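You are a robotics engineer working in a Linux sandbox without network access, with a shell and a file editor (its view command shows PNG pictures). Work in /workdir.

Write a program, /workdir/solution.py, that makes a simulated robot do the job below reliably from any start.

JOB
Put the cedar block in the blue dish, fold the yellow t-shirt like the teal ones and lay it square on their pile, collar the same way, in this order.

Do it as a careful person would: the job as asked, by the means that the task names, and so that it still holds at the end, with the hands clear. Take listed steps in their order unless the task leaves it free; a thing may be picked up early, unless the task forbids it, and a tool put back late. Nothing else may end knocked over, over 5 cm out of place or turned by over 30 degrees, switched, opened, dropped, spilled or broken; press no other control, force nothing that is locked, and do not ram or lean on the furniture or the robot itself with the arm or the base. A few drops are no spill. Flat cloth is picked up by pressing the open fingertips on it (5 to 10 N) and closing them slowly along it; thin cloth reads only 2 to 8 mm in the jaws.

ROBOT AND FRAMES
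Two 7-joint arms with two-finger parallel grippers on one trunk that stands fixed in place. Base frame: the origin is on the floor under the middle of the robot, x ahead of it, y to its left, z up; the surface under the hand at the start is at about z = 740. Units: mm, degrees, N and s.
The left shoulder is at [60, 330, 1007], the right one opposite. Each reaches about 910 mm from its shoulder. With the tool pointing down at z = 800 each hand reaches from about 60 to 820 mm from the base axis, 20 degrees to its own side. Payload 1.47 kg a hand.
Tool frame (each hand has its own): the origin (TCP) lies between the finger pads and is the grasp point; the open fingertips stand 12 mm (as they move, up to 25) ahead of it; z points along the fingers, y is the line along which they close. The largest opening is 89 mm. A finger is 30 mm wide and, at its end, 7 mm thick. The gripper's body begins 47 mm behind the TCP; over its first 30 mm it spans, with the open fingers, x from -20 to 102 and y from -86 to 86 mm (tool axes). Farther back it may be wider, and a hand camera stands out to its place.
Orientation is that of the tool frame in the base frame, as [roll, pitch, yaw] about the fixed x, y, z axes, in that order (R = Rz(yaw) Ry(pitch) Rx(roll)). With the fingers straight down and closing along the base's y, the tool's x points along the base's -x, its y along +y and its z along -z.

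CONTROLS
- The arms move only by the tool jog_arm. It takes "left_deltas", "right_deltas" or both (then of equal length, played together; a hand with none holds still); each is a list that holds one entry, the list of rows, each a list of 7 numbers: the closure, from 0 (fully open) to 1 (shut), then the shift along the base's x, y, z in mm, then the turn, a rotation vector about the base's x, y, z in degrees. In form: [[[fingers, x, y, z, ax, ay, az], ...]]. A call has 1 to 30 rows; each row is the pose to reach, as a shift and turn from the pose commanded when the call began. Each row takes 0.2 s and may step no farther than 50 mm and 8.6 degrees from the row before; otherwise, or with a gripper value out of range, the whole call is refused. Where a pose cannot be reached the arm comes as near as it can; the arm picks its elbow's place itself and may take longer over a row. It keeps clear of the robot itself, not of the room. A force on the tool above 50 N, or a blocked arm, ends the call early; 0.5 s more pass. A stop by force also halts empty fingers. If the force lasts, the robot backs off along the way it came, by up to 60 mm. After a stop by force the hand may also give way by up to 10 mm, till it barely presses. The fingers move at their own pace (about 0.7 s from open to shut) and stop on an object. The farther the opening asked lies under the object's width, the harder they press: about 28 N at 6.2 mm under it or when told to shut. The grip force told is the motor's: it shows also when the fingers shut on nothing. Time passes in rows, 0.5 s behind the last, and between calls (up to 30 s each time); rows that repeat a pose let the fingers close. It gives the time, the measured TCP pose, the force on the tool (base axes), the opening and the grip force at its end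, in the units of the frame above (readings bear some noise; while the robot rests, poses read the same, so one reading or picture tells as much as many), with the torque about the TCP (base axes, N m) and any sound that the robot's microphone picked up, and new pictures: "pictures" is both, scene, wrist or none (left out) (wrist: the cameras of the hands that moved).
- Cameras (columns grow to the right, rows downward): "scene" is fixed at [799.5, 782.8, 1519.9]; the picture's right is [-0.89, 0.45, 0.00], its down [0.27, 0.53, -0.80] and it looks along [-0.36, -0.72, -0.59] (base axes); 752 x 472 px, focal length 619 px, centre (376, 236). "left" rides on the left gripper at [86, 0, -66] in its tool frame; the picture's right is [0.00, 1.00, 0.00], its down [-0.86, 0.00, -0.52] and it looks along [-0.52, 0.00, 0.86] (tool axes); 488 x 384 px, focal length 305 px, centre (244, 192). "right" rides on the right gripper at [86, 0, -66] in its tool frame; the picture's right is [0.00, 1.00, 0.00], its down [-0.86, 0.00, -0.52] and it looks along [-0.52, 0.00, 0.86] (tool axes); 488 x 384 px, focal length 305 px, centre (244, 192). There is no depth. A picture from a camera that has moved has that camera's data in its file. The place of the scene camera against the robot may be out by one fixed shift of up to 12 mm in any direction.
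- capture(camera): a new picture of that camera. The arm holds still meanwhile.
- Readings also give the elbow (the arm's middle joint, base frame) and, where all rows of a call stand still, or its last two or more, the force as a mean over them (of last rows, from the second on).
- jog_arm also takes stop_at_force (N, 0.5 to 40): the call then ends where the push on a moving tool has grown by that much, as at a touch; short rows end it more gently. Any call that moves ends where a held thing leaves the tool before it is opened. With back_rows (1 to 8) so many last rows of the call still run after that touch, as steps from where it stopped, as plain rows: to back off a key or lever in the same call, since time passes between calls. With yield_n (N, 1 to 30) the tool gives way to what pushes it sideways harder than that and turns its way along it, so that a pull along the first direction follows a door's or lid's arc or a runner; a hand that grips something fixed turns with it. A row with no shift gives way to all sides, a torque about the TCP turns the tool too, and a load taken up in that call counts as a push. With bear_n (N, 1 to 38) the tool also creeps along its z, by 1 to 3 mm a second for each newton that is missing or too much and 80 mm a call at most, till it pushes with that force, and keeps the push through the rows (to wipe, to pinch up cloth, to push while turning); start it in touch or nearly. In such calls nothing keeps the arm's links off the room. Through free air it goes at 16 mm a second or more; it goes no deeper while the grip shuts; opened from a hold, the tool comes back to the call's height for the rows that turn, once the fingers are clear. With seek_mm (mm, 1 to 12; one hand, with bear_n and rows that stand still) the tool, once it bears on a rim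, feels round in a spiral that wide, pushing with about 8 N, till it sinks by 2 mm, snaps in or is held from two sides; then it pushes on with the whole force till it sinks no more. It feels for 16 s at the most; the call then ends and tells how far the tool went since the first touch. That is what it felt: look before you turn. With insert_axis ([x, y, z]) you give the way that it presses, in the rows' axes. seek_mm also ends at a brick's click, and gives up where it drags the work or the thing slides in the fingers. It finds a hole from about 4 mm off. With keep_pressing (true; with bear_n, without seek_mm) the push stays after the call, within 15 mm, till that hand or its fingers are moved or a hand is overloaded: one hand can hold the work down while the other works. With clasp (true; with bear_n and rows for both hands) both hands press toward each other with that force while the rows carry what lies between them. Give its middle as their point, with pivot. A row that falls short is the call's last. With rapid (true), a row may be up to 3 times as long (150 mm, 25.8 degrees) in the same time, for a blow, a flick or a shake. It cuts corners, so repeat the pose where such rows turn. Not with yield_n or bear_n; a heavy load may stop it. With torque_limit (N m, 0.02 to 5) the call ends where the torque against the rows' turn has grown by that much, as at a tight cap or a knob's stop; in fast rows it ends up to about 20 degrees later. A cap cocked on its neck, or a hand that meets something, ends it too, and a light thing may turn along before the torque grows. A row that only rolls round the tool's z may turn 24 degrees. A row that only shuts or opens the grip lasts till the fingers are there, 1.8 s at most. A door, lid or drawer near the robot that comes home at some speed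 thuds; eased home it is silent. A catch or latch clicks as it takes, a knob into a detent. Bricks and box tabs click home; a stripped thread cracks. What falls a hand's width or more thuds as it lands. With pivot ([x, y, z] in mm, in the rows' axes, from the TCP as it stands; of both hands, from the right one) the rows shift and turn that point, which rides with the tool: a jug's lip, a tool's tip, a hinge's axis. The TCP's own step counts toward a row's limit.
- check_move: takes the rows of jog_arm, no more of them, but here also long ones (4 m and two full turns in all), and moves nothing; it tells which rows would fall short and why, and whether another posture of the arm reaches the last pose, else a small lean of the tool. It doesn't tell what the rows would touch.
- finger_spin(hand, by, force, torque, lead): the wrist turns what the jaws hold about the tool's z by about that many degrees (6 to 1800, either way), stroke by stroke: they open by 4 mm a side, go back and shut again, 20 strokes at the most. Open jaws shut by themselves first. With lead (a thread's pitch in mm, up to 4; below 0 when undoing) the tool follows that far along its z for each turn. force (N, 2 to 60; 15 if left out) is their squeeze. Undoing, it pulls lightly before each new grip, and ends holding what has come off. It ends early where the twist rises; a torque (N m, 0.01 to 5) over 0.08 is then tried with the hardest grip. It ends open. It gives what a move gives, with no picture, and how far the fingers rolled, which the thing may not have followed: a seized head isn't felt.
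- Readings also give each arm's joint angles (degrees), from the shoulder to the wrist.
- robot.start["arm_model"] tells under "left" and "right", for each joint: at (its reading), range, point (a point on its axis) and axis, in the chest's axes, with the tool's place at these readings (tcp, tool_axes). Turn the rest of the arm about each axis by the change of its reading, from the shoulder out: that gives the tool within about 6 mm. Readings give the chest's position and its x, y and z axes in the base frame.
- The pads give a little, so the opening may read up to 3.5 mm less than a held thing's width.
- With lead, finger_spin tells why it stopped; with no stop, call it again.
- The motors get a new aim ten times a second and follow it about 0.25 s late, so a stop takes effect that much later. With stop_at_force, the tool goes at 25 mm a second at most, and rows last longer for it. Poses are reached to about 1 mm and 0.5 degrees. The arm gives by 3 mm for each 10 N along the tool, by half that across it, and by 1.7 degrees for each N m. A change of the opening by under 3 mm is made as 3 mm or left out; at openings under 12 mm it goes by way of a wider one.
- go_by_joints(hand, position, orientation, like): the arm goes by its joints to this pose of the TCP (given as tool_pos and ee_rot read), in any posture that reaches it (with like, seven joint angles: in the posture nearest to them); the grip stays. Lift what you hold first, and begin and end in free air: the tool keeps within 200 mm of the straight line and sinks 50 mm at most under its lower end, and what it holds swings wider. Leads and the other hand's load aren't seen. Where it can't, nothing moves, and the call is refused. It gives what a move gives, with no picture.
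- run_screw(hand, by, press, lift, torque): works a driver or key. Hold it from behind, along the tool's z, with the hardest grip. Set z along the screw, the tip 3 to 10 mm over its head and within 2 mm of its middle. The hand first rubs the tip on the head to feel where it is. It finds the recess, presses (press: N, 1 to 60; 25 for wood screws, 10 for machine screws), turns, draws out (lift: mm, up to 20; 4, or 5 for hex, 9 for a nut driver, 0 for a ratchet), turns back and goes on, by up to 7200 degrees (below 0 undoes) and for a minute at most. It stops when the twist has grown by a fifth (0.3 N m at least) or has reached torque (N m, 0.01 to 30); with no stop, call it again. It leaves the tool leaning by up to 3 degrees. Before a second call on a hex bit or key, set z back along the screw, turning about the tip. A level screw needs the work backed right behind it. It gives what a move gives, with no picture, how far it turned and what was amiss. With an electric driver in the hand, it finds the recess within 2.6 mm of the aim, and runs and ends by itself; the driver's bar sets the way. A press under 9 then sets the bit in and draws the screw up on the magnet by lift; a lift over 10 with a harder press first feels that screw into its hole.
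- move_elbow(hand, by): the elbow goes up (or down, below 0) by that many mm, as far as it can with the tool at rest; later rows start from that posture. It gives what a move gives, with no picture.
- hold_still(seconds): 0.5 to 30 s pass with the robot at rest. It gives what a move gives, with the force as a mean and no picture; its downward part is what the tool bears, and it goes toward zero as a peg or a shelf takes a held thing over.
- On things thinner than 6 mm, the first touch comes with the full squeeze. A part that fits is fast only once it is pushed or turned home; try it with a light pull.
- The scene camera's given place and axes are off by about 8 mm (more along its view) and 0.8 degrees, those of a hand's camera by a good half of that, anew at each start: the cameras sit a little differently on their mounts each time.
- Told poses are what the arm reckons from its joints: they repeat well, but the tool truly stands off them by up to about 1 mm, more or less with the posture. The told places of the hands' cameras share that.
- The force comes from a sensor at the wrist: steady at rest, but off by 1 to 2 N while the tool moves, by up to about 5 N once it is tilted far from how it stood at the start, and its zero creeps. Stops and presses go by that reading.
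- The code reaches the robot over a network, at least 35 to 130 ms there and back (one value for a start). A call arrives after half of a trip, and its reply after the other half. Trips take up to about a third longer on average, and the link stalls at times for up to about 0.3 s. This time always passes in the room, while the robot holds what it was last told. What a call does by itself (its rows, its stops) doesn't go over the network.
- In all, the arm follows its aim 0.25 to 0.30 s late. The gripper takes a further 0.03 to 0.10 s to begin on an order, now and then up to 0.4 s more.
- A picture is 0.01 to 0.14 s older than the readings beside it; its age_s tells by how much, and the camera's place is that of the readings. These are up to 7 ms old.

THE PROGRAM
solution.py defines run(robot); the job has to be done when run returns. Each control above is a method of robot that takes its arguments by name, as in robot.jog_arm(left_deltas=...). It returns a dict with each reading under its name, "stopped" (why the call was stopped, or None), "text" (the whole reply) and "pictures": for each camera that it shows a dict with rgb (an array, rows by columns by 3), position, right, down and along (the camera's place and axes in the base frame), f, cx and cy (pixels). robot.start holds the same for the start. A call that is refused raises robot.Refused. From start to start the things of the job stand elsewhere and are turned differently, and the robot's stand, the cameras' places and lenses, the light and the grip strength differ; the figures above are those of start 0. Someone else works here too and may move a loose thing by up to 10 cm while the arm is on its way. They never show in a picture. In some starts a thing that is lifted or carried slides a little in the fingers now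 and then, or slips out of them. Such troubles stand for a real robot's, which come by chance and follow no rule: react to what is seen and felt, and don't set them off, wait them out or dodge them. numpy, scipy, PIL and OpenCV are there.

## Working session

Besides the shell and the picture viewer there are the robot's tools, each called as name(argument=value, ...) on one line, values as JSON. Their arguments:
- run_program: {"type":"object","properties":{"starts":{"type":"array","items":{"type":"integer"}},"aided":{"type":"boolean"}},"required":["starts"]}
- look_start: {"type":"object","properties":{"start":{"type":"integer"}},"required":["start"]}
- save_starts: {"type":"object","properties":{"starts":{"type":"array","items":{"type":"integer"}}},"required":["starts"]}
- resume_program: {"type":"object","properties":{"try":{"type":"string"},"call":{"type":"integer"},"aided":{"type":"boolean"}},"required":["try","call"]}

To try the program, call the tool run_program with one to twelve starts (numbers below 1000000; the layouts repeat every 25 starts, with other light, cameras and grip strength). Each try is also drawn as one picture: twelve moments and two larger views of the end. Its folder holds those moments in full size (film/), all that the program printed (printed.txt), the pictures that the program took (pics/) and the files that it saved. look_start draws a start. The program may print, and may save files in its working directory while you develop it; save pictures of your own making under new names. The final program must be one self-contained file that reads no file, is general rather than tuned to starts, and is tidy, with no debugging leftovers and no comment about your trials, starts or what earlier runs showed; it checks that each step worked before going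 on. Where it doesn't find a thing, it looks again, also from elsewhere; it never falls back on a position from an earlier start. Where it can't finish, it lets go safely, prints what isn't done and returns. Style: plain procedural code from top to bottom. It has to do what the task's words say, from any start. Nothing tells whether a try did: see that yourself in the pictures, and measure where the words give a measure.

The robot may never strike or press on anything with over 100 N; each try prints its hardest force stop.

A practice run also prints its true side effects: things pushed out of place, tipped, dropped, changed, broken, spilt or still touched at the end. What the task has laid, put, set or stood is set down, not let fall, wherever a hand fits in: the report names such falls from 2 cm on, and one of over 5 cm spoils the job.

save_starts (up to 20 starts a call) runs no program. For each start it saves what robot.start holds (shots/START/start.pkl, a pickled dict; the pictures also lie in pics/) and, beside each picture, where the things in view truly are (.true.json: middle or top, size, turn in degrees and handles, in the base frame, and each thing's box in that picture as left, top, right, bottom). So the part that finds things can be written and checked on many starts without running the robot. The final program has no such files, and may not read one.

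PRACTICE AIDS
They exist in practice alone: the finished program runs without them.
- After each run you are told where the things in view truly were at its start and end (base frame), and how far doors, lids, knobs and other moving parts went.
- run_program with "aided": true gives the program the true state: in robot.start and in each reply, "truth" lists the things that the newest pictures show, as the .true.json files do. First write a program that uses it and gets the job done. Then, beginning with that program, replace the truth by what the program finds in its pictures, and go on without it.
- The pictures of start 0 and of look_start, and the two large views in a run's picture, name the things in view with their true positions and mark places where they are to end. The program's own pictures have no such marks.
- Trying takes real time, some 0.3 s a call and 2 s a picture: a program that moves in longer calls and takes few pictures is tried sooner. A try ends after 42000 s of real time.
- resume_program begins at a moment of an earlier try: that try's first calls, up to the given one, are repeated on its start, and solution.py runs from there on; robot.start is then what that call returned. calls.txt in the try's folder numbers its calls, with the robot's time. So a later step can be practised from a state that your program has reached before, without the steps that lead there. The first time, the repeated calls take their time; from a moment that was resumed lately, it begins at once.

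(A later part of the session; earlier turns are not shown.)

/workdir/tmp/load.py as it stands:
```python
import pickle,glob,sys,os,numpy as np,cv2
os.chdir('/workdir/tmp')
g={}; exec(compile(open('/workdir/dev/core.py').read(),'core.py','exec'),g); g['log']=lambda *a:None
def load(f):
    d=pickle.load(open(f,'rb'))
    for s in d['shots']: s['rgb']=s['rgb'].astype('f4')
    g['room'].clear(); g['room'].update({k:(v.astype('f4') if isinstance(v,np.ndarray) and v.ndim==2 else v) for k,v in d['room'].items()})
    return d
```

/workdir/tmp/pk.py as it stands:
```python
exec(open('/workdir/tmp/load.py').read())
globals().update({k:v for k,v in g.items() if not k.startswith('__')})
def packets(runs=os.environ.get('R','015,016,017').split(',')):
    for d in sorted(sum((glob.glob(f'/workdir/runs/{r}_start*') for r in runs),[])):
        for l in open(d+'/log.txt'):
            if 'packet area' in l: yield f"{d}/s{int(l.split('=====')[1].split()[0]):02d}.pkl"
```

```bash
cd /workdir && sed -n 1060,1351p dev/core.py; cat dev/final.py
```

```text
def on_chest(chest, depth, left=0):
    """Where a point of the pattern lies, going by the print."""
    centre, heading, shear = chest
    return shifted(centre, heading, PRINT_DEPTH - depth, left + shear * np.maximum(0, PRINT_DEPTH - depth))


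def chest_is_flat(shirt, chest):
    """Tells whether the shirt covers the whole outline of its chest, and nothing lies beyond the collar."""
    collar, heading = on_chest(chest, 0), chest[1]
    shares = (cover(shirt, collar, heading, (-215, -70), (-125, 125)), cover(shirt, collar, heading, (-70, -40), (-95, 95)),
              1 - cover(shirt, collar, heading, (30, 60), (-170, 170)))
    log("chest", np.round(shares, 2)) #D
    return min(shares) > .93


def reach_of(shirt, origin, heading, half_width):
    """How far the shirt reaches from origin along heading, within a strip of that half width."""
    ahead, left = local(GRID[shirt], origin, heading)
    return np.median([ahead[abs(left - middle) < 8].max(initial=0) for middle in np.linspace(-half_width, half_width, 9)])


def drape_ways(spots_of, heading, side, depths):
    """The ways to take the halved shirt by the fold of one side, at these depths: (cost, side, depths, each hand's spot).

    spots_of puts a point of the pattern on the table. The first hand takes the collar end.
    """
    centre, pile_heading = room["pile"]
    ways = []
    for order, square in ((HANDS, -90), (HANDS[::-1], 90)):
        spots = {h: spots_of(depth, side * SIDE_FOLD) for h, depth in zip(order, depths)}
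        cost = (wrap(heading + square) / 55) ** 4 + ((pile_heading + square) / 70) ** 4 + depths[0] - COLLAR_PINCH
        for hand, depth in zip(order, depths):
            yaw = pinch_pose(hand, spots[hand], heading, False)[0] + wrap(pile_heading - heading)
            twist = abs(yaw - azimuth(centre - SHOULDER[hand][:2]))
            cost = cost + pinch_cost(hand, spots[hand], heading, False) + np.maximum(0, twist - 125) ** 2 / 5 + sum(
                carry_cost(hand, shifted(centre, pile_heading, FOLD_DEPTH / 2 - depth, side * offset), room["pile_top"] + height)
                for offset, height in DRAPE) / 3
        ways.append((cost, side, depths, spots))
    return ways


def drape_cost(put):
    """How awkward it would be to take the halved shirt to the pile from where put has it."""
    top = put(np.array([0, 0]))
    heading = azimuth(top - put(np.array([FOLD_DEPTH, 0])))[0]
    costs = np.min([[way[0] for way in drape_ways(lambda depth, left: shifted(top, heading, -depth, left), heading, side,
                                                  (COLLAR_PINCH, FOLD_DEPTH - 20))] for side in (1, -1)], axis=1)
    return costs.min(0) + np.minimum(costs.max(0), 60) / 2


def halving_hangs(shirt, chest, least_width):
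    """The ways to lift the shirt by both sides of its waist and to lay it down with the lower half under the chest."""
    heading = chest[1]
    waist = on_chest(chest, min(FOLD_DEPTH, PRINT_DEPTH + reach_of(shirt, chest[0], heading + 180, 120) - 18))
    edges = {side: min(reach_of(shirt, waist, heading + 90 * side, 15), HALF_WIDTH + 3) for side in (1, -1)}
    log("waist", waist.round(), edges) #D
    if min(edges.values()) < least_width:
        return []
    picks = [(shifted(waist, heading, 0, side * (edge - 20)), heading - 90 * side, np.array([FOLD_DEPTH, side * (edge - 20)]))
             for side, edge in edges.items()]
    return hangs("halved", picks, drape_cost, on_chest(chest, 0), 1000, least_run=FOLD_DEPTH + 50, stretch=0)


def hem_shows(shirt, chest, side):
    """Tells whether the hem of the halved shirt shows beside the shoulder."""
    return cover(shirt, on_chest(chest, 0), chest[1], (-42, -34), sorted((side * 140, side * 155))) > .7


def lay_on_pile(shirt, chest):
    """Lift the halved shirt by one side fold and drape it on the pile in an S, which folds both sides under.

    Where the hem doesn't show, the pinch lies farther from the shoulder, so as to catch the lower half too.
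    """
    heading = chest[1]
    fold = PRINT_DEPTH + reach_of(shirt, chest[0], heading + 180, 90)
    ways = [way for side in (1, -1) for way in drape_ways(lambda *point: on_chest(chest, *point), heading, side,
                                                          (COLLAR_PINCH + 18 * (not hem_shows(shirt, chest, side)), fold - 20))]
    both_ready()
    centre, pile_heading = room["pile"]
    for cost, side, depths, spots in sorted(ways, key=lambda way: way[0]):
        log("drape way", round(cost), side, list(spots), np.round(depths)) #D
        if cost > 400:
            break
        (first, second), inward = spots, heading - 90 * side
        grasps = {first: grasp_at(first, spots[first], inward, heading, False)}
        grasps[second] = grasp_at(second, spots[second], inward, heading, False, min(24 + max(0, grasps[first]["tilt"]), 50))
        # The cloth sags toward its fold as it hangs, so the hands aim a little toward the collar.
        sag = (depths[0] - COLLAR_PINCH) / 2 + 1 + 2 * side * np.sign(SHOULDER[first][1])
        ahead = fold / 2 - np.mean(depths) + sag

        def stops(lean):
            middle, held_heading, hold = hold_of(grasps, -2, lean)
            turned = held_heading + wrap(pile_heading - azimuth(spots[first] - spots[second]))
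            way = [(shifted(centre, pile_heading, ahead, side * offset), turned, room["pile_top"] + height) for offset, height in DRAPE]
            return ([holding(hold, shifted(middle, inward, 15), held_heading, TABLE + 170)]
                    + swing(hold, (shifted(middle, inward, 45), held_heading, TABLE + 390), way[0]), [holding(hold, *stop) for stop in way[1:]])
        # The hands lean apart by a little more than it takes to keep the arms clear of each other.
        leans = [lean for lean in (0, 9, 18, 26) if can_reach(approach(grasps) + sum(stops(lean), []))][:2]
        if not leans:
            continue
        if not pinch(grasps):
            return "lost"
        lift, drape = stops(leans[-1])
        if move(lift + lift[-1:] * 4)["stopped"]:
            free_hands()
            return "lost"
        if not holds(HANDS):
            return lay_aside(grasps)
        move(drape, step=36)
        let_go(HANDS)
        room.update(shirt_y=centre[1], let_go_at={})
        return "piled"
    return None


def lay_aside(grasps):
    """After a slip, lay the shirt on the table with the hand that still holds it."""
    for hand in HANDS:
        if holds([hand]):
            make_room_for(hand)
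            lay_strand({hand: dict(grasps[hand], spot=held_point(hand, grasps[hand]["tip"]))})
    return "lost"


def look_at_pile():
    """Two pictures from above the pile: one from straight over it, and one from beside."""
    centre, heading = room["pile"]
    hand = HANDS[int(centre[1] < 0)]
    take_turn(hand)
    return [photos([{hand: camera_pose([*shifted(centre, heading, ahead, left), 1230], 0, heading)}])[hand]
            for ahead, left in ((-30, 0), (-90, 150 * np.sign(SHOULDER[hand][1])))]


def thickness(shots):
    """How high the shirt stands on the pile, from the heights at which its weave matches in two pictures."""
    grid = shifted(*room["pile"], *np.meshgrid(np.arange(-105, 95, 1.5), np.arange(-90, 90, 1.5)))
    heights, matches = np.arange(0, 90, 2), []
    for height in heights:
        charts = [np.log(top_view([shot], room["pile_top"] + height, grid)[..., 2] + .05) for shot in shots]
        a, b = (chart - ndi.gaussian_filter(chart, 3) for chart in charts)
        both, first, second = (ndi.gaussian_filter(product, 7) for product in (a * b, a * a, b * b))
        matches.append(both / np.sqrt(first * second + 1e-12))
    return np.percentile(heights[np.argmax(matches, axis=0)], 97)


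def creases(shot, chest):
    """The area of the dark lines, from pleats or from a sleeve on top, that show beside the collar and the print."""
    depth, left = np.meshgrid(np.arange(45, 215, 1.5), np.arange(-120, 120, 1.5))
    view = top_view([shot], room["pile_top"] + 15, on_chest(chest, depth, left))
    plain = ndi.binary_erosion(coloured(view, YELLOW) & (view[..., 1] > .85 * np.median(view[..., 1])), iterations=6)
    lines = np.zeros_like(plain)
    for angle in range(0, 180, 15):
        along, across = local(np.dstack(np.mgrid[-15:16, -15:16]), 0, angle)
        groove = np.exp(-along ** 2 / 72 - across ** 2 / 4.5) * (across ** 2 / 2.25 - 1)
        lines |= cv2.filter2D(np.log(view[..., 2] + .02), -1, (groove - groove.mean()) / groove[groove > 0].sum()) > .05
    return (lines & plain & (np.hypot(depth, left) > 88)).sum() * 1.5 ** 2


def flaw_on_pile():
    """How far the shirt is from lying neatly on the pile, as the largest share of any tolerance that it uses up."""
    shots = look_at_pile()
    centre, heading = room["pile"]
    view = top_view(shots[:1], room["pile_top"] + 15)
    shirt = patches(view, YELLOW)[0]
    chest = find_print(view, shirt)
    if chest is None:
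        packet(shots) #D
        return np.inf
    edges = np.array([reach_of(shirt, centre, heading + turn, 75) for turn in (0, 90, 180, 270)])
    off = edges - np.tile(FOLDED, 2) / 2
    farthest = np.array([local(GRID[shirt], centre, heading + turn)[0].max() for turn in (0, 90, 180, 270)])
    flaws = {
        "turned": abs(wrap(chest[1] - heading)) / 12,
        "collar off the middle": abs(local(on_chest(chest, PRINT_DEPTH / 2), centre, heading)[1] - (off[1] - off[3]) / 2) / 22,
        "edges": abs(off).max() / 22,
        "size": abs(off[:2] + off[2:]).max() / 19,
        "sticking out": ((farthest - edges) / [20, 15, 15, 15]).max(),
        "gaps": (1 - cover(shirt, centre, heading, (15 - edges[2], edges[0] - 25), (15 - edges[3], edges[1] - 15))) / .03,
        "pile uncovered": distance_from(shirt)[patches(view, TEAL)[0]].max(initial=0) / 32,
        "lumpy": thickness(shots) / 53,
        "creased": creases(shots[0], chest) / 950,
    }
    log("on pile", "off", off.round(), "out", (farthest - edges).round(), np.round([*local(chest[0], *room["pile"]), wrap(chest[1] - heading)]), {k[:4]: round(float(v), 2) for k, v in flaws.items()}) #D
    packet(shots) #D
    return max(flaws.values())


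def find_shirt(shots):
    """The pictures, their view from above and the shirt in it, if all of its outline is seen."""
    view = top_view(shots, room["shirt_z"])
    shirt = patches(view, YELLOW, -70)[0]
    unseen = ndi.binary_dilation(shirt, iterations=3) & (view[..., 2] == 0) & (room["inside"] > (0 if len(shots) < 6 else 45))
    return (shots, view, shirt) if area(shirt) > 15000 and unseen.sum() < 40 else None


def find_chest(shots, view, shirt, toward=None):
    """The shirt's print, from the joined view or, where that has a seam through it, from a single picture."""
    views = (top_view([shot], room["shirt_z"]) for shot in shots)
    return (find_print(view, shirt) or next(filter(None, (find_print(single, shirt & (single[..., 2] > 0)) for single in views)), None)
            or find_print(view, shirt, toward))


def next_step(steps, shots, view, shirt):
    """Do the most advanced step that the shirt's state allows, and tell which one it was."""
    last, step, picks = steps[-1], None, {}
    chest_up = area(pale(view, .28) & ndi.binary_erosion(shirt, iterations=6)) > 1000
    if last == "strand":
        step = hang_by_diagonal(shirt) or draw_out(shirt, farthest_corner(shirt, room["let_go_at"]["right"]))
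    elif last == "diagonal":
        picks = diagonal_picks(shirt)
        step = hang(opening_hangs(shirt, picks, chest_up, 40))
    elif last in CORNERS:
        score, put = recognise(view, shirt)
        tries = steps[::-1].index("diagonal")
        chest = find_chest(shots, view, shirt, azimuth(put(MIDDLE / 2) - put(MIDDLE)) if last == "shoulder" else None)
        if score > .7 and chest:
            step = hang(halving_hangs(shirt, chest, 125 if tries > 1 else 148))
        if score > .7 and tries < 5 and not step:
            picks = open_picks(shirt, put)
            step = hang(opening_hangs(shirt, picks, chest_up, 150))
    elif last == "halved" and (chest := find_chest(shots, view, shirt)) and chest_is_flat(shirt, chest):
        size = sum(reach_of(shirt, chest[0], chest[1] + turn, 90) for turn in (0, 180))
        log("halved", size, [hem_shows(shirt, chest, side) for side in (1, -1)]) #D
        if abs(size - FOLDED[0]) < 15 and (steps[-2] == "halved" or any(hem_shows(shirt, chest, side) for side in (1, -1))):
            step = lay_on_pile(shirt, chest)
        if not step and steps[-2] != "halved":
            step = hang(halving_hangs(shirt, chest, 125))
    if step:
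        return step
    shoulders = [(pinch_cost("right", *pick[:2]), pick) for (name, _), pick in picks.items() if name == "shoulder" and not stale(pick[0])]
    cost, pick = min(shoulders, key=lambda shoulder: shoulder[0], default=(np.inf, None))
    return draw_out(shirt, pick if cost < 60 else farthest_corner(shirt, GRID[shirt].mean(0)))


def fold_shirt():
    """Look and take the next step until the shirt lies neatly on the pile; tells whether it does."""
    steps = ["heap"]
    while len(steps) <= MOST_STEPS:
        y = room["shirt_y"]
        room["shirt_z"] = room["pile_top"] + 12 if steps[-1] == "piled" else TABLE + 5
        seen = search(find_shirt, [(y,), (y - 200,), (y + 200,), (y, 560), (-700,), (300,)])
        if seen is None:
            return False
        room["shirt_y"] = GRID[seen[2]].mean(0)[1]
        map_pile(seen[0])
        show(steps, seen[0], seen[2]) #D
        try:
            steps.append(next_step(steps, *seen))
        except arms["robot"].Refused:
            log("REFUSED") #D
            steps.append("lost")
            free_hands()
        if steps[-1] == "piled":
            # The more steps are left, the neater it has to be not to be folded again.
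            flaw = flaw_on_pile()
            if flaw < .79 + len(steps) / 130 or len(steps) > MOST_STEPS - 6:
                return flaw < 1
    return False


def do_job():
    """Gives what is not done, if anything."""
    unfold_arms()
    calibrate_cameras()
    if not search(map_table, [(200, 420, 850), (-30, 420), (400, 420)]):
        return "the table was not found, so neither the block nor the shirt was moved"
    if not put_block_in_dish():
        return "the block is not in the dish, and the shirt is not folded"
    y = room["dish"][1] - 260
    if not search(map_pile, [(y,), (y - 250,), (y + 250,), (y, 560)]):
        return "the pile was not found, so the shirt is not folded"
    room["shirt_y"] = room["work_y"] = room["pile"][0][1] - 380
    checks = {"the shirt does not lie neatly folded on the pile": fold_shirt(), "the block is no longer in the dish": put_block_in_dish()}
    return ", and ".join(fault for fault, fine in checks.items() if not fine)


def run(robot):
    arms.update(robot=robot, **{h: {"gap": OPEN, "mount": np.zeros(2)} for h in HANDS})
    room.update(pile_top=TABLE + 41, dish=np.array([500, 250]), let_go_at={})
    watch(robot) #D
    note(robot.start)
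    try:
        undone = do_job()
    except robot.Refused as refusal:
        free_hands()
        undone = f"the job was broken off because a move was refused ({refusal})"
    rise()
    print(f"Not done: {undone}." if undone else "The block is in the dish and the shirt lies folded on the pile.")
    finish() #D


src=open('/workdir/dev/core.py').read()
out=''.join(l for l in src.splitlines(True) if not l.rstrip().endswith(('#H','#D')))
open('/workdir/solution.py','w').write(out.rstrip('\n')+'\n')
```

```bash
cd /workdir && tail -30 solution.py | cut -c1-200 && sed -n 80,90p runs/016_start110/calls.txt | cut -c1-200; python3 -c "import ast;ast.parse(open('solution.py').read())"
```

```text
    for k in ('inside','from_pile','free','clutter'): room[k]=np.kron(room[k],np.ones((4,4)))[:GRID.shape[0],:GRID.shape[1]]
    watch(robot); note(robot.start)
    for h in HANDS:
        if "at" not in arms[h]: note(robot.hold_still(seconds=.5))
    return STATE["shirt"], STATE["chest"]
def run(robot):
    shirt, chest = setup(robot)
    heading = chest[1]; side = 1
    fold = PRINT_DEPTH + reach_of(shirt, chest[0], heading + 180, 90)
    cost, side, depths, spots = drape_ways(lambda *p: on_chest(chest, *p), heading, side, (56, fold - 20))[1]
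    centre, pile_heading = room["pile"]
    (first, second), inward = spots, heading - 90 * side
    grasps = {first: grasp_at(first, spots[first], inward, heading, False)}
    grasps[second] = grasp_at(second, spots[second], inward, heading, False, min(24 + max(0, grasps[first]["tilt"]), 50))
    ahead = fold / 2 - np.mean(depths) - 2
    pinch(grasps)
    def stop(lean=18, stretch=2, up=0, untilt=0):
        middle, held_heading, hold = hold_of(grasps, -stretch, lean); hold[second]["tilt"] -= untilt
        turned = held_heading + wrap(pile_heading - azimuth(spots[first] - spots[second])); z = room["pile_top"] + 370
        return holding(hold, shifted(centre, pile_heading, ahead, side * 25), turned, {first: z + max(up, 0), second: z + max(-up, 0)})
    middle, held_heading, hold = hold_of(grasps, -2, 18)
    way0 = (shifted(centre, pile_heading, ahead, side * 25), held_heading + wrap(pile_heading - azimuth(spots[first] - spots[second])), room["pile_top"] + 370)
    lift = [holding(hold, shifted(middle, inward, 15), held_heading, TABLE + 170)] + swing(hold, (shifted(middle, inward, 45), held_heading, TABLE + 390), way0)
    move(lift + lift[-1:] * 4)
    for k, o in enumerate([{}, dict(up=14), dict(up=0, stretch=7), dict(stretch=12), dict(stretch=12, up=14), dict(stretch=7, lean=9), dict(stretch=7, untilt=10), dict(stretch=7, up=-14)]):
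        s = stop(**o)
        if not can_reach([s]): print(o, "unreachable"); continue
        r = move([s] * 3, step=6, pictures="both")
        for c, p in r["pictures"].items(): cv2.imwrite("x%d_%s.png" % (k, c), p["rgb"][..., ::-1])
        print(k, o, [(np.round(r[h + "_contact_force"], 1).tolist(), r[h + "_grip_width"]) for h in HANDS], r["stopped"])
80 224.9 s jog_arm
81 229.1 s jog_arm
82 230.9 s jog_arm
83 234.7 s jog_arm
84 237.5 s go_by_joints
85 239.3 s go_by_joints
86 239.4 s check_move
87 239.4 s check_move
88 239.5 s check_move
89 239.5 s check_move
90 242.3 s jog_arm
```

resume_program(try="016_start110", call=85)

```text
start 110: the program ran to its end; ended at 262 s after 19 calls; force stops 0; side effects: wash tee is still touched; picture: runs/018_start110/film.png
truly, at the start (base frame, mm): cedar block middle [567.0, 83.0, 791.0], turned -101.0 degrees; blue dish top [515.0, 319.0, 744.0], turned 101.0 degrees; yellow t-shirt middle [729.0, -373.0, 775.0], its own corners (two of the hem, then the upper outer ends) [[718.0, -293.0, 742.0], [750.0, -364.0, 741.0], [635.0, -409.0, 741.0], [789.0, -300.0, 743.0]], the middle of its top edge [695.0, -474.0, 742.0], 17% lying open; folded teal t-shirt middle [561.0, 83.0, 771.0], turned -112.0 degrees; folded teal t-shirt middle [571.0, 86.0, 750.0], turned -114.0 degrees; blue dish middle [515.0, 319.0, 749.0], turned -169.0 degrees
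truly, at the end (base frame, mm): cedar block middle [516.0, 317.0, 754.0], turned -170.0 degrees; blue dish top [515.0, 319.0, 744.0], turned 101.0 degrees; yellow t-shirt middle [554.0, 120.0, 1051.0], its own corners (two of the hem, then the upper outer ends) [[664.0, 73.0, 1101.0], [649.0, 80.0, 899.0], [545.0, 120.0, 839.0], [577.0, 157.0, 1039.0]], the middle of its top edge [652.0, 54.0, 1086.0], 10% lying open; folded teal t-shirt middle [561.0, 87.0, 771.0], turned -116.0 degrees; folded teal t-shirt middle [571.0, 86.0, 750.0], turned -114.0 degrees
0 {} [([-0.6, -0.9, -1.0], 6.1), ([-0.7, -0.3, -0.1], 6.1)] None
1 {'up': 14} [([-0.9, -1.3, -0.7], 6.1), ([-0.5, 0.0, -0.3], 6.1)] None
2 {'up': 0, 'stretch': 7} [([0.5, -1.5, -0.8], 6.1), ([-1.7, 0.5, 0.3], 6.1)] None
3 {'stretch': 12} [([1.4, -2.2, -0.9], 6.1), ([-3.3, 1.2, 0.2], 6.1)] None
4 {'stretch': 12, 'up': 14} [([2.1, -2.4, -0.1], 6.1), ([-3.2, 1.6, -0.1], 6.1)] None
5 {'stretch': 7, 'lean': 9} [([0.8, -1.2, -0.9], 6.1), ([-2.1, 0.7, 0.3], 6.1)] None
6 {'stretch': 7, 'untilt': 10} [([0.4, -1.1, -0.7], 6.1), ([-1.2, 0.5, -0.3], 6.1)] None
7 {'stretch': 7, 'up': -14} [([0.5, -1.5, -1.3], 6.1), ([-1.9, 0.5, 0.5], 6.1)] None
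```

```bash
cd /workdir && ls runs/018_start110 runs/018_start110/* | head -80
```

```text
runs/018_start110/calls.txt
runs/018_start110/film.png
runs/018_start110/g00_0249.png
runs/018_start110/log.txt
runs/018_start110/printed.txt
runs/018_start110/solution.py
runs/018_start110/x0_left.png
runs/018_start110/x0_right.png
runs/018_start110/x0_scene.png
runs/018_start110/x1_left.png
runs/018_start110/x1_right.png
runs/018_start110/x1_scene.png
runs/018_start110/x2_left.png
runs/018_start110/x2_right.png
runs/018_start110/x2_scene.png
runs/018_start110/x3_left.png
runs/018_start110/x3_right.png
runs/018_start110/x3_scene.png
runs/018_start110/x4_left.png
runs/018_start110/x4_right.png
runs/018_start110/x4_scene.png
runs/018_start110/x5_left.png
runs/018_start110/x5_right.png
runs/018_start110/x5_scene.png
runs/018_start110/x6_left.png
runs/018_start110/x6_right.png
runs/018_start110/x6_scene.png
runs/018_start110/x7_left.png
runs/018_start110/x7_right.png
runs/018_start110/x7_scene.png

runs/018_start110:
calls.txt
film
film.png
g00_0249.png
log.txt
pics
printed.txt
solution.py
x0_left.png
x0_right.png
x0_scene.png
x1_left.png
x1_right.png
x1_scene.png
x2_left.png
x2_right.png
x2_scene.png
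x3_left.png
x3_right.png
x3_scene.png
x4_left.png
x4_right.png
x4_scene.png
x5_left.png
x5_right.png
x5_scene.png
x6_left.png
x6_right.png
x6_scene.png
x7_left.png
x7_right.png
x7_scene.png

runs/018_start110/film:
00_0s.png
01_19s.png
02_43s.png
03_62s.png
04_86s.png
05_109s.png
06_146s.png
07_189s.png
08_238s.png
09_253s.png
10_259s.png
11_262s.png

runs/018_start110/pics:
```

```bash
cd /workdir && python3 -c "
import cv2,numpy as np
R='runs/018_start110/'
im=cv2.imread(R+'x0_scene.png'); 
hsv=cv2.cvtColor(im,cv2.COLOR_BGR2HSV); m=(hsv[...,0]>15)&(hsv[...,0]<32)&(hsv[...,1]>120)
ys,xs=np.nonzero(m); cx,cy=int(np.median(xs)),int(np.median(ys)); print(cx,cy)
T=[]
for k in range(8):
    im=cv2.imread(R+'x%d_scene.png'%k)[max(0,cy-110):cy+90,cx-80:cx+80]
    im=cv2.resize(im,None,fx=2.6,fy=2.6,interpolation=cv2.INTER_CUBIC); cv2.putText(im,str(k),(5,25),0,.9,(0,0,255),2); T.append(im)
cv2.imwrite('tmp/a.png',np.vstack([np.hstack(T[:4]),np.hstack(T[4:])]))
T=[cv2.imread(R+'x%d_%s.png'%(k,h)) for h in ('left','right') for k in (0,1,3,7)]
cv2.imwrite('tmp/b.png',np.vstack([np.hstack(T[:4]),np.hstack(T[4:])]))
"
```

```text
463 125
```

View /workdir/tmp/a.png

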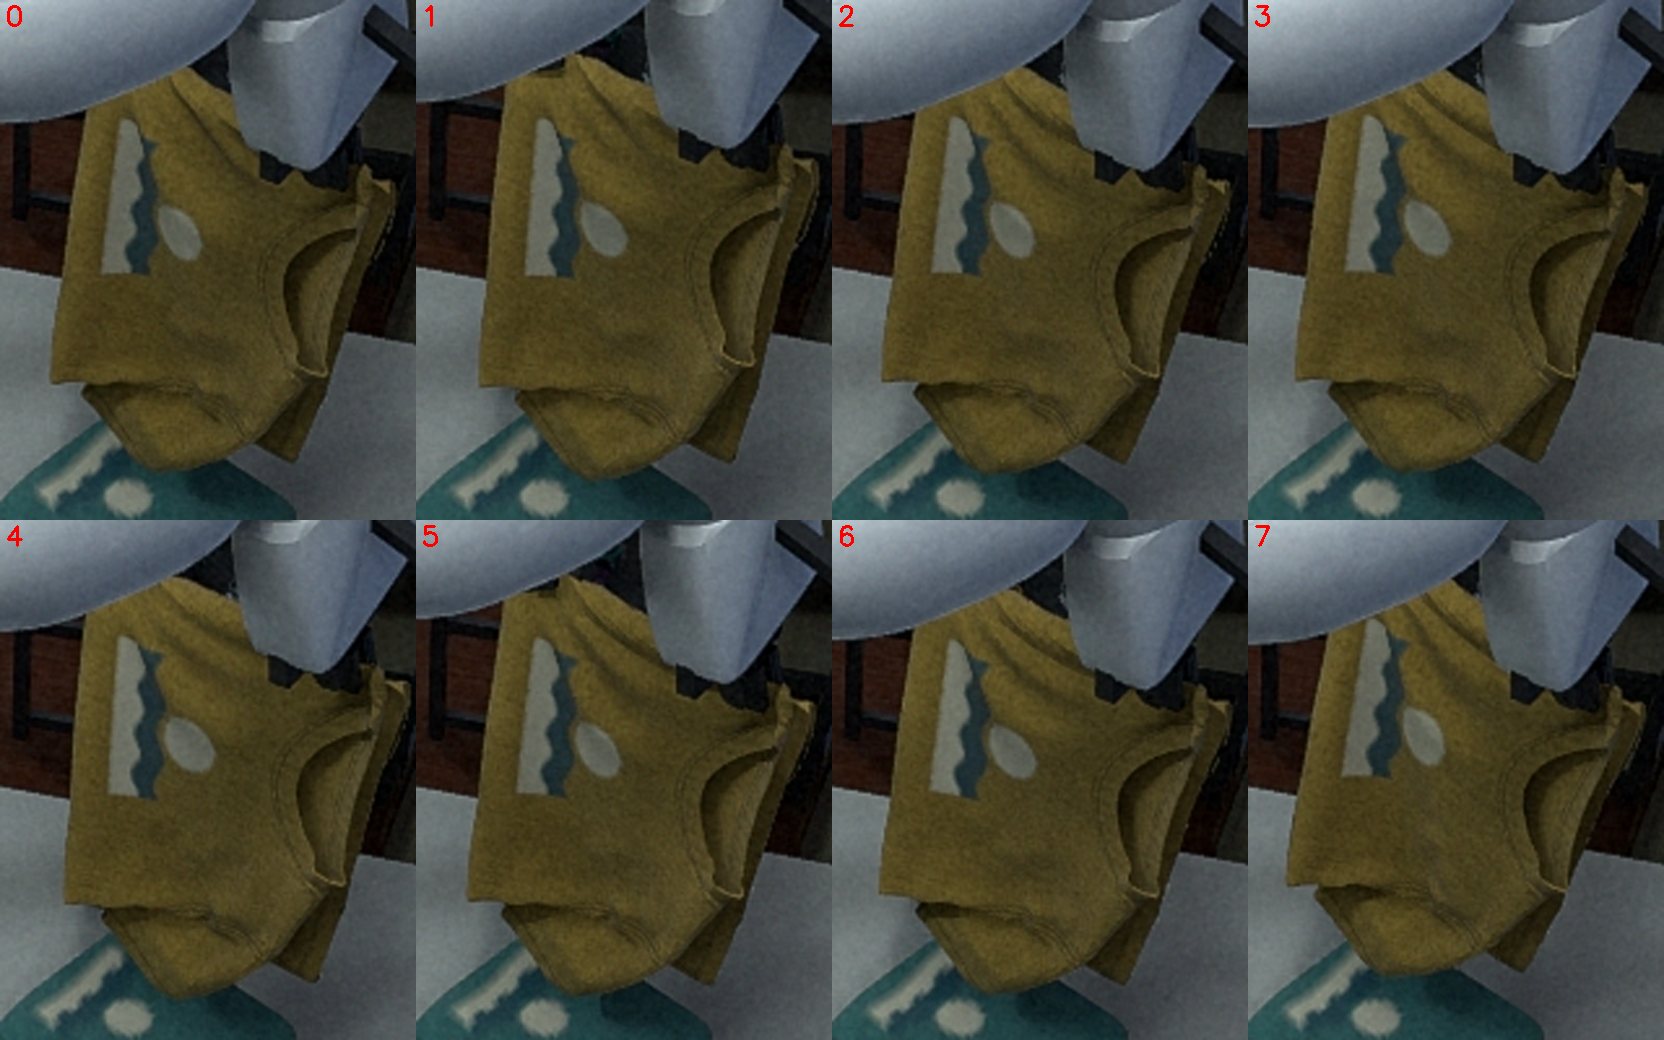

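View /workdir/tmp/b.png

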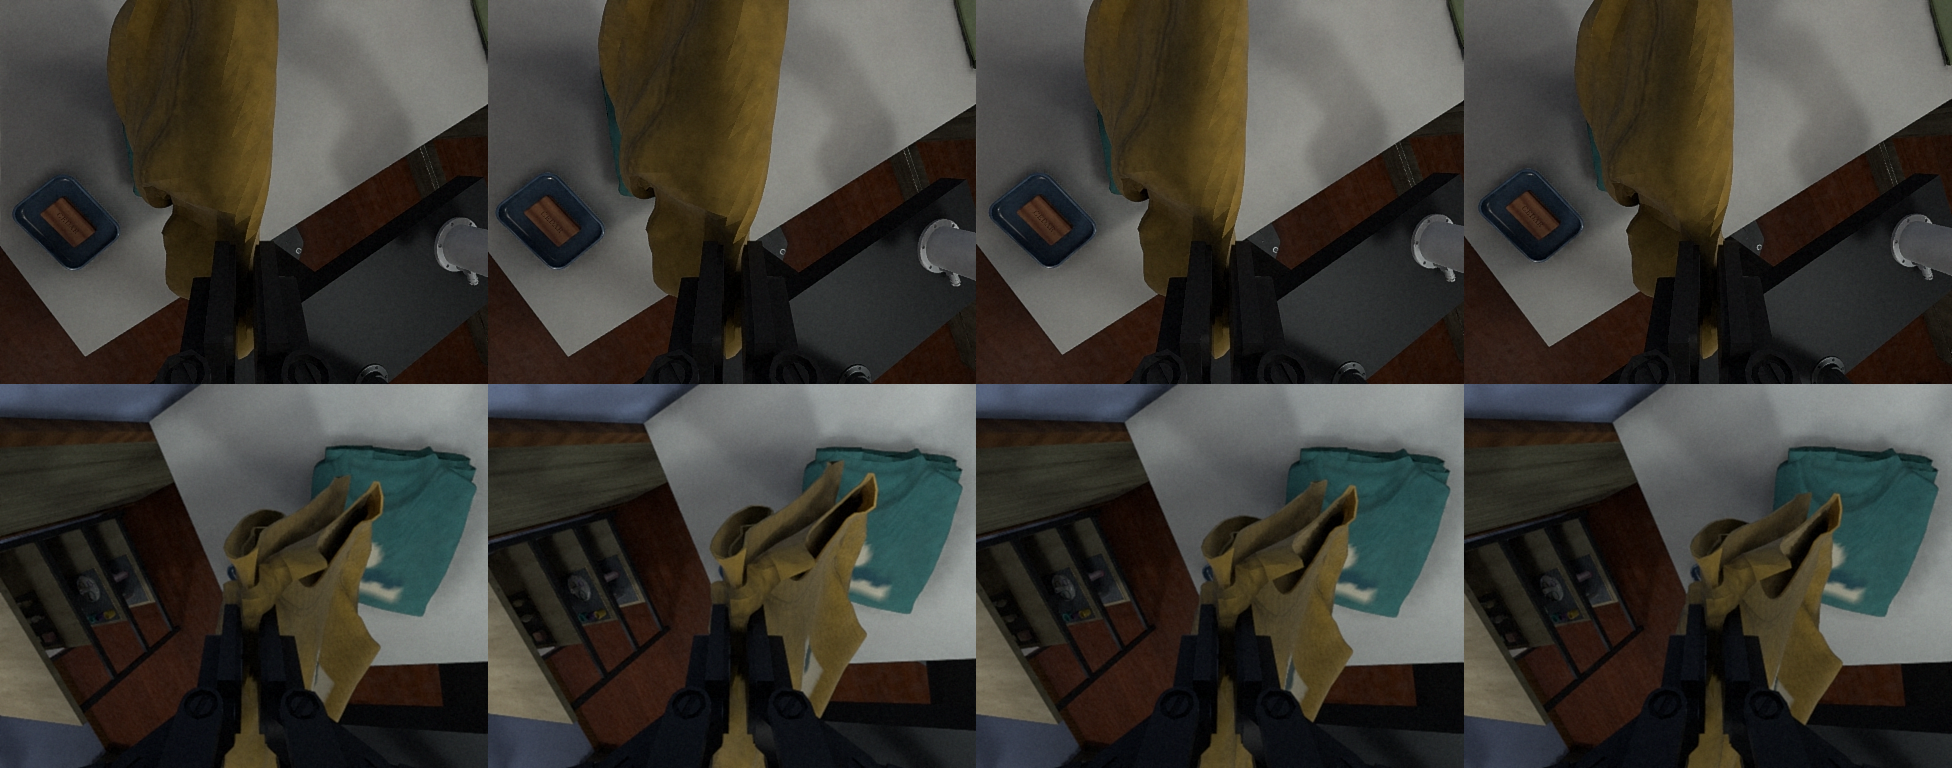

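```bash
cd /workdir && cat tmp/p12.py | head -40; cat runs/018_start110/log.txt | cut -c1-300 | head -30; cat dev/hooks.py
```

```text
exec(open('/workdir/tmp/pk.py').read())
import re
g['packet']=lambda s:None
rows=[]
for f in packets():
    d=load(f); g['look_at_pile']=lambda: d['shots']; out=[]; g['log']=lambda *a: out.append(a)
    v=g['flaw_on_pile'](); o=[a for a in out if a[0]=='on pile']
    n=int(f[-6:-4]); L=open(os.path.dirname(f)+'/log.txt').read().split('===== %d '%(n-1))[1].split('===== %d '%n)[0].splitlines()
    i=max(k for k,l in enumerate(L) if 'drape way' in l); w=L[i]; p=[l for l in L if 'pinch {' in l]
    ch=''.join('o' if 'every' in l else 'x' for l in L[i:] if ' check ' in l)
    m=re.search(r"drape way (\d+) (-?1) \['(\w+)'.*\[ *(\d+)\. +(\d+)",w); side=int(m[2])
    P=re.findall(r"'(\w)\w+': \(array\(\[[^\]]*\]\), (-?\d+), (?:array\(|np.float64\()?(-?\d+)",p[0])
    W=[l for l in L[i:] if '|' in l]; ws=re.findall(r' w([\d.]+)',[l for l in W if len(re.findall(r' w[0-9]\.',l))==2][-1]) if any(len(re.findall(r' w[0-9]\.',l))==2 for l in W) else ''
    fl=o[0][-1] if o else {}
    rows.append((side,m[3][0],int(room['pile'][1]),f[14:-4].replace('start',''),'c',m[1],'d',m[4],m[5],ch,P,ws,'pile',room['pile'][0].round().astype(int),'flaw %.2f'%v,'crea',fl.get('crea'),'lump',fl.get('lump'),'stic',fl.get('stic'),len(p)))
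for r in sorted(rows,key=lambda r:r[:4]): print(*[str(x).replace("'","") for x in r])
239.3       | l [568, 93, 1040] w89.0 f[-1, 0, 0] q[-1, 9, 28, 98, -5, 64, 3] r [619, -379, 1040] w89.0 f[0, 0, 0] q[0, 8, -6, 98, 1, 64, -1]  W2642
239.3 pinch {'right': (array([ 511., -150.]), 2, array(0.)), 'left': (array([ 345., -155.]), 0, 24)}
242.2       | l [345, -156, 772] w40.0 f[-1, 0, 2] q[41, 34, 27, 112, -60, 42, 110] r [511, -149, 769] w40.3 f[-1, 0, 3] q[12, 22, 10, 125, -7, 34, 25]  W2657
244.9       | l [347, -155, 772] w7.0 f[-1, 0, 6] q[41, 34, 26, 112, -60, 42, 110] r [512, -150, 769] w6.1 f[-1, -1, 6] q[11, 22, 10, 125, -7, 34, 25]  W2734
249.7       | l [483, 165, 1175] w6.1 f[-1, -1, -1] q[21, -20, -8, 111, 19, 69, -15] r [622, 75, 1172] w6.1 f[-1, 0, 0] q[23, 31, 18, 52, -2, 73, 62]  W2852
249.7 check 1 every row is in reach
251.1       | l [484, 163, 1178] w6.1 f[-1, -1, -1] q[21, -20, -8, 111, 19, 68, -14] r [624, 76, 1173] w6.1 f[-1, 0, 0] q[23, 32, 18, 50, -2, 74, 62]  W2893
251.1 check 1 every row is in reach
252.8       | l [484, 164, 1178] w6.1 f[-1, -1, -1] q[21, -20, -8, 111, 19, 68, -14] r [624, 75, 1188] w6.1 f[0, 0, 0] q[24, 33, 18, 46, -3, 77, 62]  W2944
252.8 check 1 every row is in reach
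254.5       | l [482, 165, 1178] w6.1 f[0, -2, -1] q[21, -20, -8, 111, 19, 69, -14] r [626, 74, 1174] w6.1 f[-2, 0, 0] q[23, 33, 18, 48, -2, 75, 62]  W2990
254.5 check 1 every row is in reach
255.8       | l [480, 165, 1179] w6.1 f[1, -2, -1] q[21, -21, -8, 112, 19, 69, -15] r [628, 74, 1173] w6.1 f[-3, 1, 0] q[23, 33, 18, 48, -2, 75, 62]  W3030
255.8 check 1 every row is in reach
257.5       | l [480, 166, 1178] w6.1 f[2, -2, 0] q[21, -21, -8, 112, 19, 68, -14] r [628, 73, 1188] w6.1 f[-3, 2, 0] q[23, 32, 18, 49, -2, 74, 62]  W3077
257.5 check 1 every row is in reach
259.2       | l [480, 162, 1178] w6.1 f[1, -1, -1] q[20, -21, -3, 112, 12, 67, -11] r [626, 75, 1174] w6.1 f[-2, 1, 0] q[26, 32, 16, 48, -6, 75, 64]  W3124
259.2 check 1 every row is in reach
260.8       | l [486, 162, 1177] w6.1 f[0, -1, -1] q[21, -11, -8, 99, 18, 82, -14] r [627, 74, 1174] w6.1 f[-1, 0, 0] q[24, 33, 18, 48, -3, 75, 62]  W3167
260.8 check 1 every row is in reach
262.5       | l [482, 165, 1192] w6.1 f[0, -2, -1] q[20, -19, -7, 108, 19, 71, -14] r [626, 75, 1173] w6.1 f[-2, 0, 0] q[23, 32, 18, 49, -2, 75, 62]  W3214
import pickle, time
T0 = time.time()
DEV = dict(t=0, pics=[], truth=None, n=0, calls=0)
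def log(*a):
    with open("log.txt", "a") as f: print("%5.1f" % DEV["t"], *[np.round(x, 2) if isinstance(x, float) else x for x in a], file=f)
def heard(r):
    DEV["t"] = r.get("time_s", DEV["t"]); DEV["calls"] += 1
    if r.get("truth"): DEV["truth"] = r["truth"]
    if "left_tool_pos" in r or "right_tool_pos" in r:
        log("      |", *["%s %s w%.1f f%s q%s" % (h[0], np.round(r[h + "_tool_pos"]).astype(int).tolist(), r[h + "_grip_width"], np.round(r[h + "_contact_force"]).astype(int).tolist(), np.round(r[h + "_joint angles"]).astype(int).tolist()) for h in HANDS if h + "_tool_pos" in r], r.get("stopped") or "", "W%d" % (time.time() - T0))
def keep(hand, shot, reply): pass
class Watch:
    def __init__(s, r): s.r = r
    def __getattr__(s, k): return getattr(s.r, k)
    def jog_arm(s, **a):
        rows = [a[k][0] for k in ("left_deltas", "right_deltas") if k in a]; hs = [h for h in HANDS if h + "_deltas" in a]
        want = a.get("pictures") == "none" and all(r[-1][0] > .99 for r in rows) and "bear_n" not in a and len(rows) == 2 and "stop_at_force" not in a
        rep = s.r.jog_arm(**(dict(a, pictures="scene") if want else a))
        if want and "scene" in rep.get("pictures", {}): cv2.imwrite("g%02d_%04d.png" % (DEV["n"], rep["time_s"]), rep["pictures"]["scene"]["rgb"][..., ::-1])
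        return rep
def watch(robot): arms["robot"] = Watch(robot)


def show(steps, shots, shirt):
    DEV["n"] += 1; v = top_view(shots, TABLE + 5 if steps[-1] != "piled" else room["pile_top"] + 8)
    im = np.clip(cv2.cvtColor(v, cv2.COLOR_HSV2BGR) * 190, 0, 255).astype("u1"); ij = lambda p: tuple(int(x) for x in ((np.array(p[:2]) - GRID[0, 0]) / CELL)[::-1])
    for c in corners(shirt): cv2.circle(im, ij(c[0]), 2, (0, 0, 255), -1)
    T = [t for t in DEV["truth"] or [] if "own_corners" in t]
    if T:
        for p, col in zip(T[0]["own_corners"] + [T[0]["neck"]], [(255, 0, 0), (255, 255, 0), (0, 255, 0), (255, 0, 255), (255, 255, 255)]): cv2.circle(im, ij(p), 4, col, 1)
    c = ij([room["front"] + 270, GRID[shirt].mean(0)[1]]); DEV["c"] = np.array(c); im = cv2.getRectSubPix(im, (380, 330), c)[::-1, ::-1].copy()
    cv2.putText(im, "%d %s t=%d" % (DEV["n"], steps[-1], DEV["t"]), (4, 14), 0, .5, (0, 255, 255)); cv2.imwrite("v%02d.png" % DEV["n"], im)
    log("=====", DEV["n"], steps, "area", area(shirt), T, "wall", round(time.time() - T0))
    pickle.dump(dict(steps=list(steps), shots=[dict(s, rgb=s["rgb"].astype("f2")) for s in shots], truth=T, room={k: (v.astype("f2") if np.ndim(v) == 2 else v) if isinstance(v, np.ndarray) else v for k, v in room.items() if k != "shots"},
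                     arms={h: {k: arms[h][k] for k in ("grey", "mount")} for h in HANDS}, t=DEV["t"]), open("s%02d.pkl" % DEV["n"], "wb"))
def sketch(put):
    im = cv2.imread("v%02d.png" % DEV["n"]); c = DEV["c"]; dense = np.vstack([np.linspace(p, q, 20) for p, q in zip(OUTLINE, np.roll(OUTLINE, -1, 0))])
    cv2.polylines(im, [np.int32(np.array([189.5, 164.5]) - (((put(dense) - GRID[0, 0]) / CELL)[:, ::-1] - c))], True, (0, 0, 255), 1); cv2.imwrite("v%02d.png" % DEV["n"], im)
def packet(shots):
    DEV["n"] += 1; (c, h), z = room["pile"], room["pile_top"] + 10; s = shots[0]; P = shifted(c, h, *np.meshgrid(np.arange(165, -165, -1.), np.arange(190, -190, -1.), indexing="ij"))
    ray = np.dstack([P, np.full(P.shape[:2], z)]) - s["position"]; u, v = ((s[k] - .5 + s["f"] * (ray @ s[a]) / (ray @ s["along"])).astype("f4") for k, a in (("cx", "right"), ("cy", "down")))
    im = np.clip(cv2.remap(s["rgb"].astype("f4"), u, v, cv2.INTER_CUBIC)[..., ::-1] * 190, 0, 255).astype("u1").copy(); a, b = (room["pile_size"] / 2).astype(int)
    cv2.rectangle(im, (190 - b, 165 - a), (190 + b, 165 + a), (0, 0, 255), 1); cv2.putText(im, "%d piled t=%d" % (DEV["n"], DEV["t"]), (4, 14), 0, .5, (0, 0, 255)); cv2.imwrite("v%02d.png" % DEV["n"], im)
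    T = [t for t in DEV["truth"] or [] if "own_corners" in t]; log("=====", DEV["n"], "packet area", T)
    pickle.dump(dict(steps=["piled"], shots=[dict(s, rgb=s["rgb"].astype("f2")) for s in shots], truth=T, room={k: (v.astype("f2") if np.ndim(v) == 2 else v) if isinstance(v, np.ndarray) else v for k, v in room.items()}, t=DEV["t"]), open("s%02d.pkl" % DEV["n"], "wb"))
def finish(): log("end", DEV["truth"])
```

```bash
cd /workdir && cat tmp/pk.py; (R=017 python3 tmp/p12.py; R=016 python3 tmp/p12.py) 2>&1 | sort -k1,1n -k2,2 -k3,3n | cut -c1-210
```

```text
exec(open('/workdir/tmp/load.py').read())
globals().update({k:v for k,v in g.items() if not k.startswith('__')})
def packets(runs=os.environ.get('R','015,016,017').split(',')):
    for d in sorted(sum((glob.glob(f'/workdir/runs/{r}_start*') for r in runs),[])):
        for l in open(d+'/log.txt'):
            if 'packet area' in l: yield f"{d}/s{int(l.split('=====')[1].split()[0]):02d}.pkl"
-1 r -8 017_123/s20 c 43 d 74 229 oooo [(r, -118, 0), (l, -94, 26)] [4.0, 4.5] pile [666 -40] flaw 1.07 crea 0.46 lump 0.79 stic 0.63 1
-1 r -4 016_108/s07 c 42 d 74 219 oooo [(r, -87, 0), (l, -88, 24)] [4.1, 7.7] pile [559   2] flaw 0.82 crea 0.01 lump 0.64 stic 0.52 1
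-1 r -4 017_121/s06 c 16 d 56 215 oooo [(r, -83, 0), (l, -92, 24)] [6.0, 5.2] pile [602 176] flaw 0.74 crea 0.01 lump 0.38 stic 0.47 1
-1 r -2 016_101/s23 c 9 d 56 226 oooo [(r, -76, 0), (l, -81, 24)] [3.9, 7.2] pile [562  13] flaw 0.75 crea 0.01 lump 0.57 stic 0.45 1
-1 r -1 016_101/s10 c 27 d 74 238 oooo [(r, -75, 0), (l, -77, 24)] [4.8, 3.9] pile [558  17] flaw 1.99 crea 1.99 lump 0.72 stic 1.6 1
-1 r 0 017_120/s08 c 8 d 56 219 oooo [(r, -83, 0), (l, -84, 24)] [4.0, 5.9] pile [626  79] flaw 0.49 crea 0.01 lump 0.49 stic 0.44 1
-1 r 25 016_107/s07 c 55 d 74 221 xxoo [(r, -122, 4), (l, -125, 28)] [4.0, 6.4] pile [ 581 -142] flaw 0.50 crea 0.16 lump 0.45 stic 0.5 1
-1 r 32 016_104/s12 c 69 d 74 220 xxoo [(r, 1, 0), (l, -33, 40)] [3.7, 5.1] pile [ 575 -232] flaw 1.18 crea 0.97 lump 0.79 stic 1.18 1
-1 r 32 016_104/s28 c 56 d 74 221 xxoo [(r, -14, 0), (l, -29, 28)] [3.7, 6.5] pile [ 577 -236] flaw 0.79 crea 0.63 lump 0.79 stic 0.55 1
1 l -20 016_103/s06 c 12 d 56 209 oooo [(l, 70, 0), (r, 81, 24)] [4.9, 5.5] pile [593  69] flaw 0.38 crea 0.11 lump 0.34 stic 0.21 1
1 l -16 016_106/s16 c 17 d 56 230 oooo [(l, -8, 0), (r, -7, 24)] [4.0, 4.8] pile [582 225] flaw inf crea None lump None stic None 1
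1 l -13 016_106/s23 c 9 d 56 220 oooo [(l, 20, 0), (r, 24, 24)] [6.4, 4.4] pile [581 223] flaw 0.89 crea 0.13 lump 0.68 stic 0.36 1
1 l 0 016_106/s07 c 5 d 56 226 oooo [(l, 28, 0), (r, 31, 24)] [6.4, 3.3] pile [588 211] flaw 0.82 crea 0.51 lump 0.72 stic 0.82 1
1 l 8 016_111/s13 c 11 d 56 218 oooo [(l, -1, 6), (r, 1, 30)] [5.6, 5.3] pile [599  88] flaw 0.97 crea 0.97 lump 0.72 stic 0.41 1
1 l 31 016_102/s08 c 22 d 56 214 oxxx [(l, -184, 0), (r, 142, 24)] [4.6, 4.2] pile [565 202] flaw inf crea None lump None stic None 1
1 r -29 017_118/s15 c 6 d 56 222 xooo [(r, -8, 0), (l, -6, 24)] [2.8, 4.9] pile [518  59] flaw inf crea None lump None stic None 1
1 r -29 017_118/s22 c 7 d 56 222 oooo [(r, -94, 0), (l, -91, 24)] [4.9, 5.9] pile [518  59] flaw 0.83 crea 0.29 lump 0.83 stic 0.51 1
1 r -28 017_112/s15 c 29 d 56 208 oxxx [(r, 3, 0), (l, -22, 30)] [3.2, 5.0] pile [ 589 -311] flaw 1.29 crea 1.25 lump 0.79 stic 1.23 1
1 r -28 017_118/s07 c 7 d 56 221 oooo [(r, -94, 0), (l, -92, 24)] [3.1, 4.9] pile [518  58] flaw 0.91 crea 0.23 lump 0.91 stic 0.39 1
1 r -27 017_112/s22 c 33 d 56 216 xoxx [(r, -1, 0), (l, -32, 28)] [3.6, 6.5] pile [ 593 -311] flaw 1.88 crea 1.88 lump 0.72 stic 0.63 1
1 r -27 017_112/s30 c 38 d 74 222 oooo [(r, -8, 0), (l, -31, 28)] [4.0, 6.1] pile [ 593 -311] flaw 2.08 crea 2.08 lump 0.91 stic 1.62 1
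1 r -26 016_110/s08 c 9 d 56 221 xooo [(r, 2, 0), (l, 0, 24)] [6.1, 6.1] pile [562  89] flaw 1.27 crea 0.85 lump 0.83 stic 1.27 1
1 r -26 016_110/s16 c 5 d 56 214 oooo [(r, -11, 0), (l, -10, 24)] [4.5, 8.0] pile [564  90] flaw 0.72 crea 0.18 lump 0.72 stic 0.56 1
1 r -25 017_112/s44 c 43 d 74 222 oooo [(r, -3, 0), (l, -31, 28)] [4.3, 4.7] pile [ 601 -320] flaw 1.28 crea 1.28 lump 0.75 stic 0.53 1
1 r -24 017_113/s27 c 4 d 56 225 oooo [(r, -93, 0), (l, -97, 24)] [4.5, 5.1] pile [506 156] flaw 0.91 crea 0.81 lump 0.91 stic 0.72 1
1 r -23 017_113/s08 c 5 d 56 222 oooo [(r, -12, 0), (l, -12, 24)] [3.5, 6.4] pile [500 150] flaw 1.61 crea 1.61 lump 0.87 stic 0.53 1
1 r -23 017_123/s39 c 28 d 74 223 xooo [(r, 2, 0), (l, -3, 24)] [4.8, 6.1] pile [680 -31] flaw 1.14 crea 1.14 lump 0.94 stic 0.48 1
1 r -22 016_105/s12 c 5 d 56 210 oooo [(r, -10, 0), (l, -9, 24)] [3.2, 6.4] pile [479 153] flaw 0.90 crea 0.9 lump 0.6 stic 0.55 1
1 r -16 017_114/s08 c 12 d 56 218 oooo [(r, -89, 0), (l, -74, 24)] [3.4, 4.9] pile [523  44] flaw inf crea None lump None stic None 1
1 r -16 017_114/s21 c 10 d 56 216 oooo [(r, -88, 0), (l, -79, 24)] [3.4, 4.9] pile [523  44] flaw 1.33 crea 0.52 lump 0.87 stic 0.67 1
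1 r -16 017_114/s28 c 14 d 56 223 oooo [(r, -89, 0), (l, -73, 28)] [4.6, 6.5] pile [523  44] flaw 1.47 crea 0.09 lump 0.64 stic 1.47 1
1 r -16 017_114/s35 c 6 d 56 215 oooo [(r, -8, 0), (l, -12, 24)] [5.7, 6.8] pile [524  44] flaw 0.64 crea 0.25 lump 0.64 stic 0.53 1
1 r -8 017_123/s07 c 9 d 56 223 xooo [(r, -2, 0), (l, -1, 24)] [6.1, 6.4] pile [666 -40] flaw 0.87 crea 0.42 lump 0.87 stic 0.78 1
1 r -8 017_123/s27 c 8 d 56 227 xooo [(r, -7, 0), (l, -3, 24)] [4.8, 4.8] pile [666 -40] flaw 1.96 crea 1.04 lump 0.79 stic 1.13 1
1 r -5 016_109/s07 c 7 d 56 220 oooo [(r, -78, 0), (l, -73, 24)] [3.6, 6.4] pile [548  80] flaw 0.83 crea 0.33 lump 0.83 stic 0.5 1
1 r -5 016_109/s15 c 6 d 56 227 oooo [(r, -73, 0), (l, -73, 24)] [3.6, 4.4] pile [547  84] flaw 0.68 crea 0.2 lump 0.68 stic 0.57 1
1 r -1 017_117/s08 c 33 d 74 226 xooo [(r, -1, 0), (l, 3, 24)] [5.5, 6.5] pile [714 -92] flaw 0.58 crea 0.07 lump 0.53 stic 0.58 1
1 r 12 016_100/s14 c 16 d 56 231 xxoo [(r, -83, 0), (l, -76, 28)] [3.6, 6.5] pile [611  14] flaw 1.17 crea 0.17 lump 0.6 stic 0.69 1
1 r 12 016_100/s24 c 23 d 56 216 xxoo [(r, -88, 0), (l, -66, 32)] [5.0, 6.1] pile [611  14] flaw 0.68 crea 0.38 lump 0.68 stic 0.51 1
1 r 13 017_119/s07 c 7 d 56 221 oooo [(r, -22, 0), (l, -23, 24)] [6.1, 6.4] pile [468  39] flaw 0.57 crea 0.05 lump 0.57 stic 0.3 1
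1 r 22 017_116/s07 c 22 d 56 217 xooo [(r, -1, 0), (l, -2, 24)] [5.0, 7.2] pile [ 695 -138] flaw 1.57 crea 0.0 lump 0.91 stic 1.57 1
1 r 24 017_116/s41 c 32 d 56 228 xxoo [(r, 8, 0), (l, -12, 24)] [4.0, 6.5] pile [ 697 -135] flaw 0.83 crea 0.81 lump 0.83 stic 0.52 1
1 r 27 017_115/s07 c 16 d 56 231 xxxo [(r, -80, 0), (l, -69, 24)] [4.0, 6.1] pile [610  28] flaw 0.65 crea 0.26 lump 0.57 stic 0.65 1
1 r 33 017_127/s11 c 18 d 56 217 xxoo [(r, -75, 0), (l, -76, 24)] [4.5, 3.8] pile [563 206] flaw 0.83 crea 0.09 lump 0.72 stic 0.83 1
```

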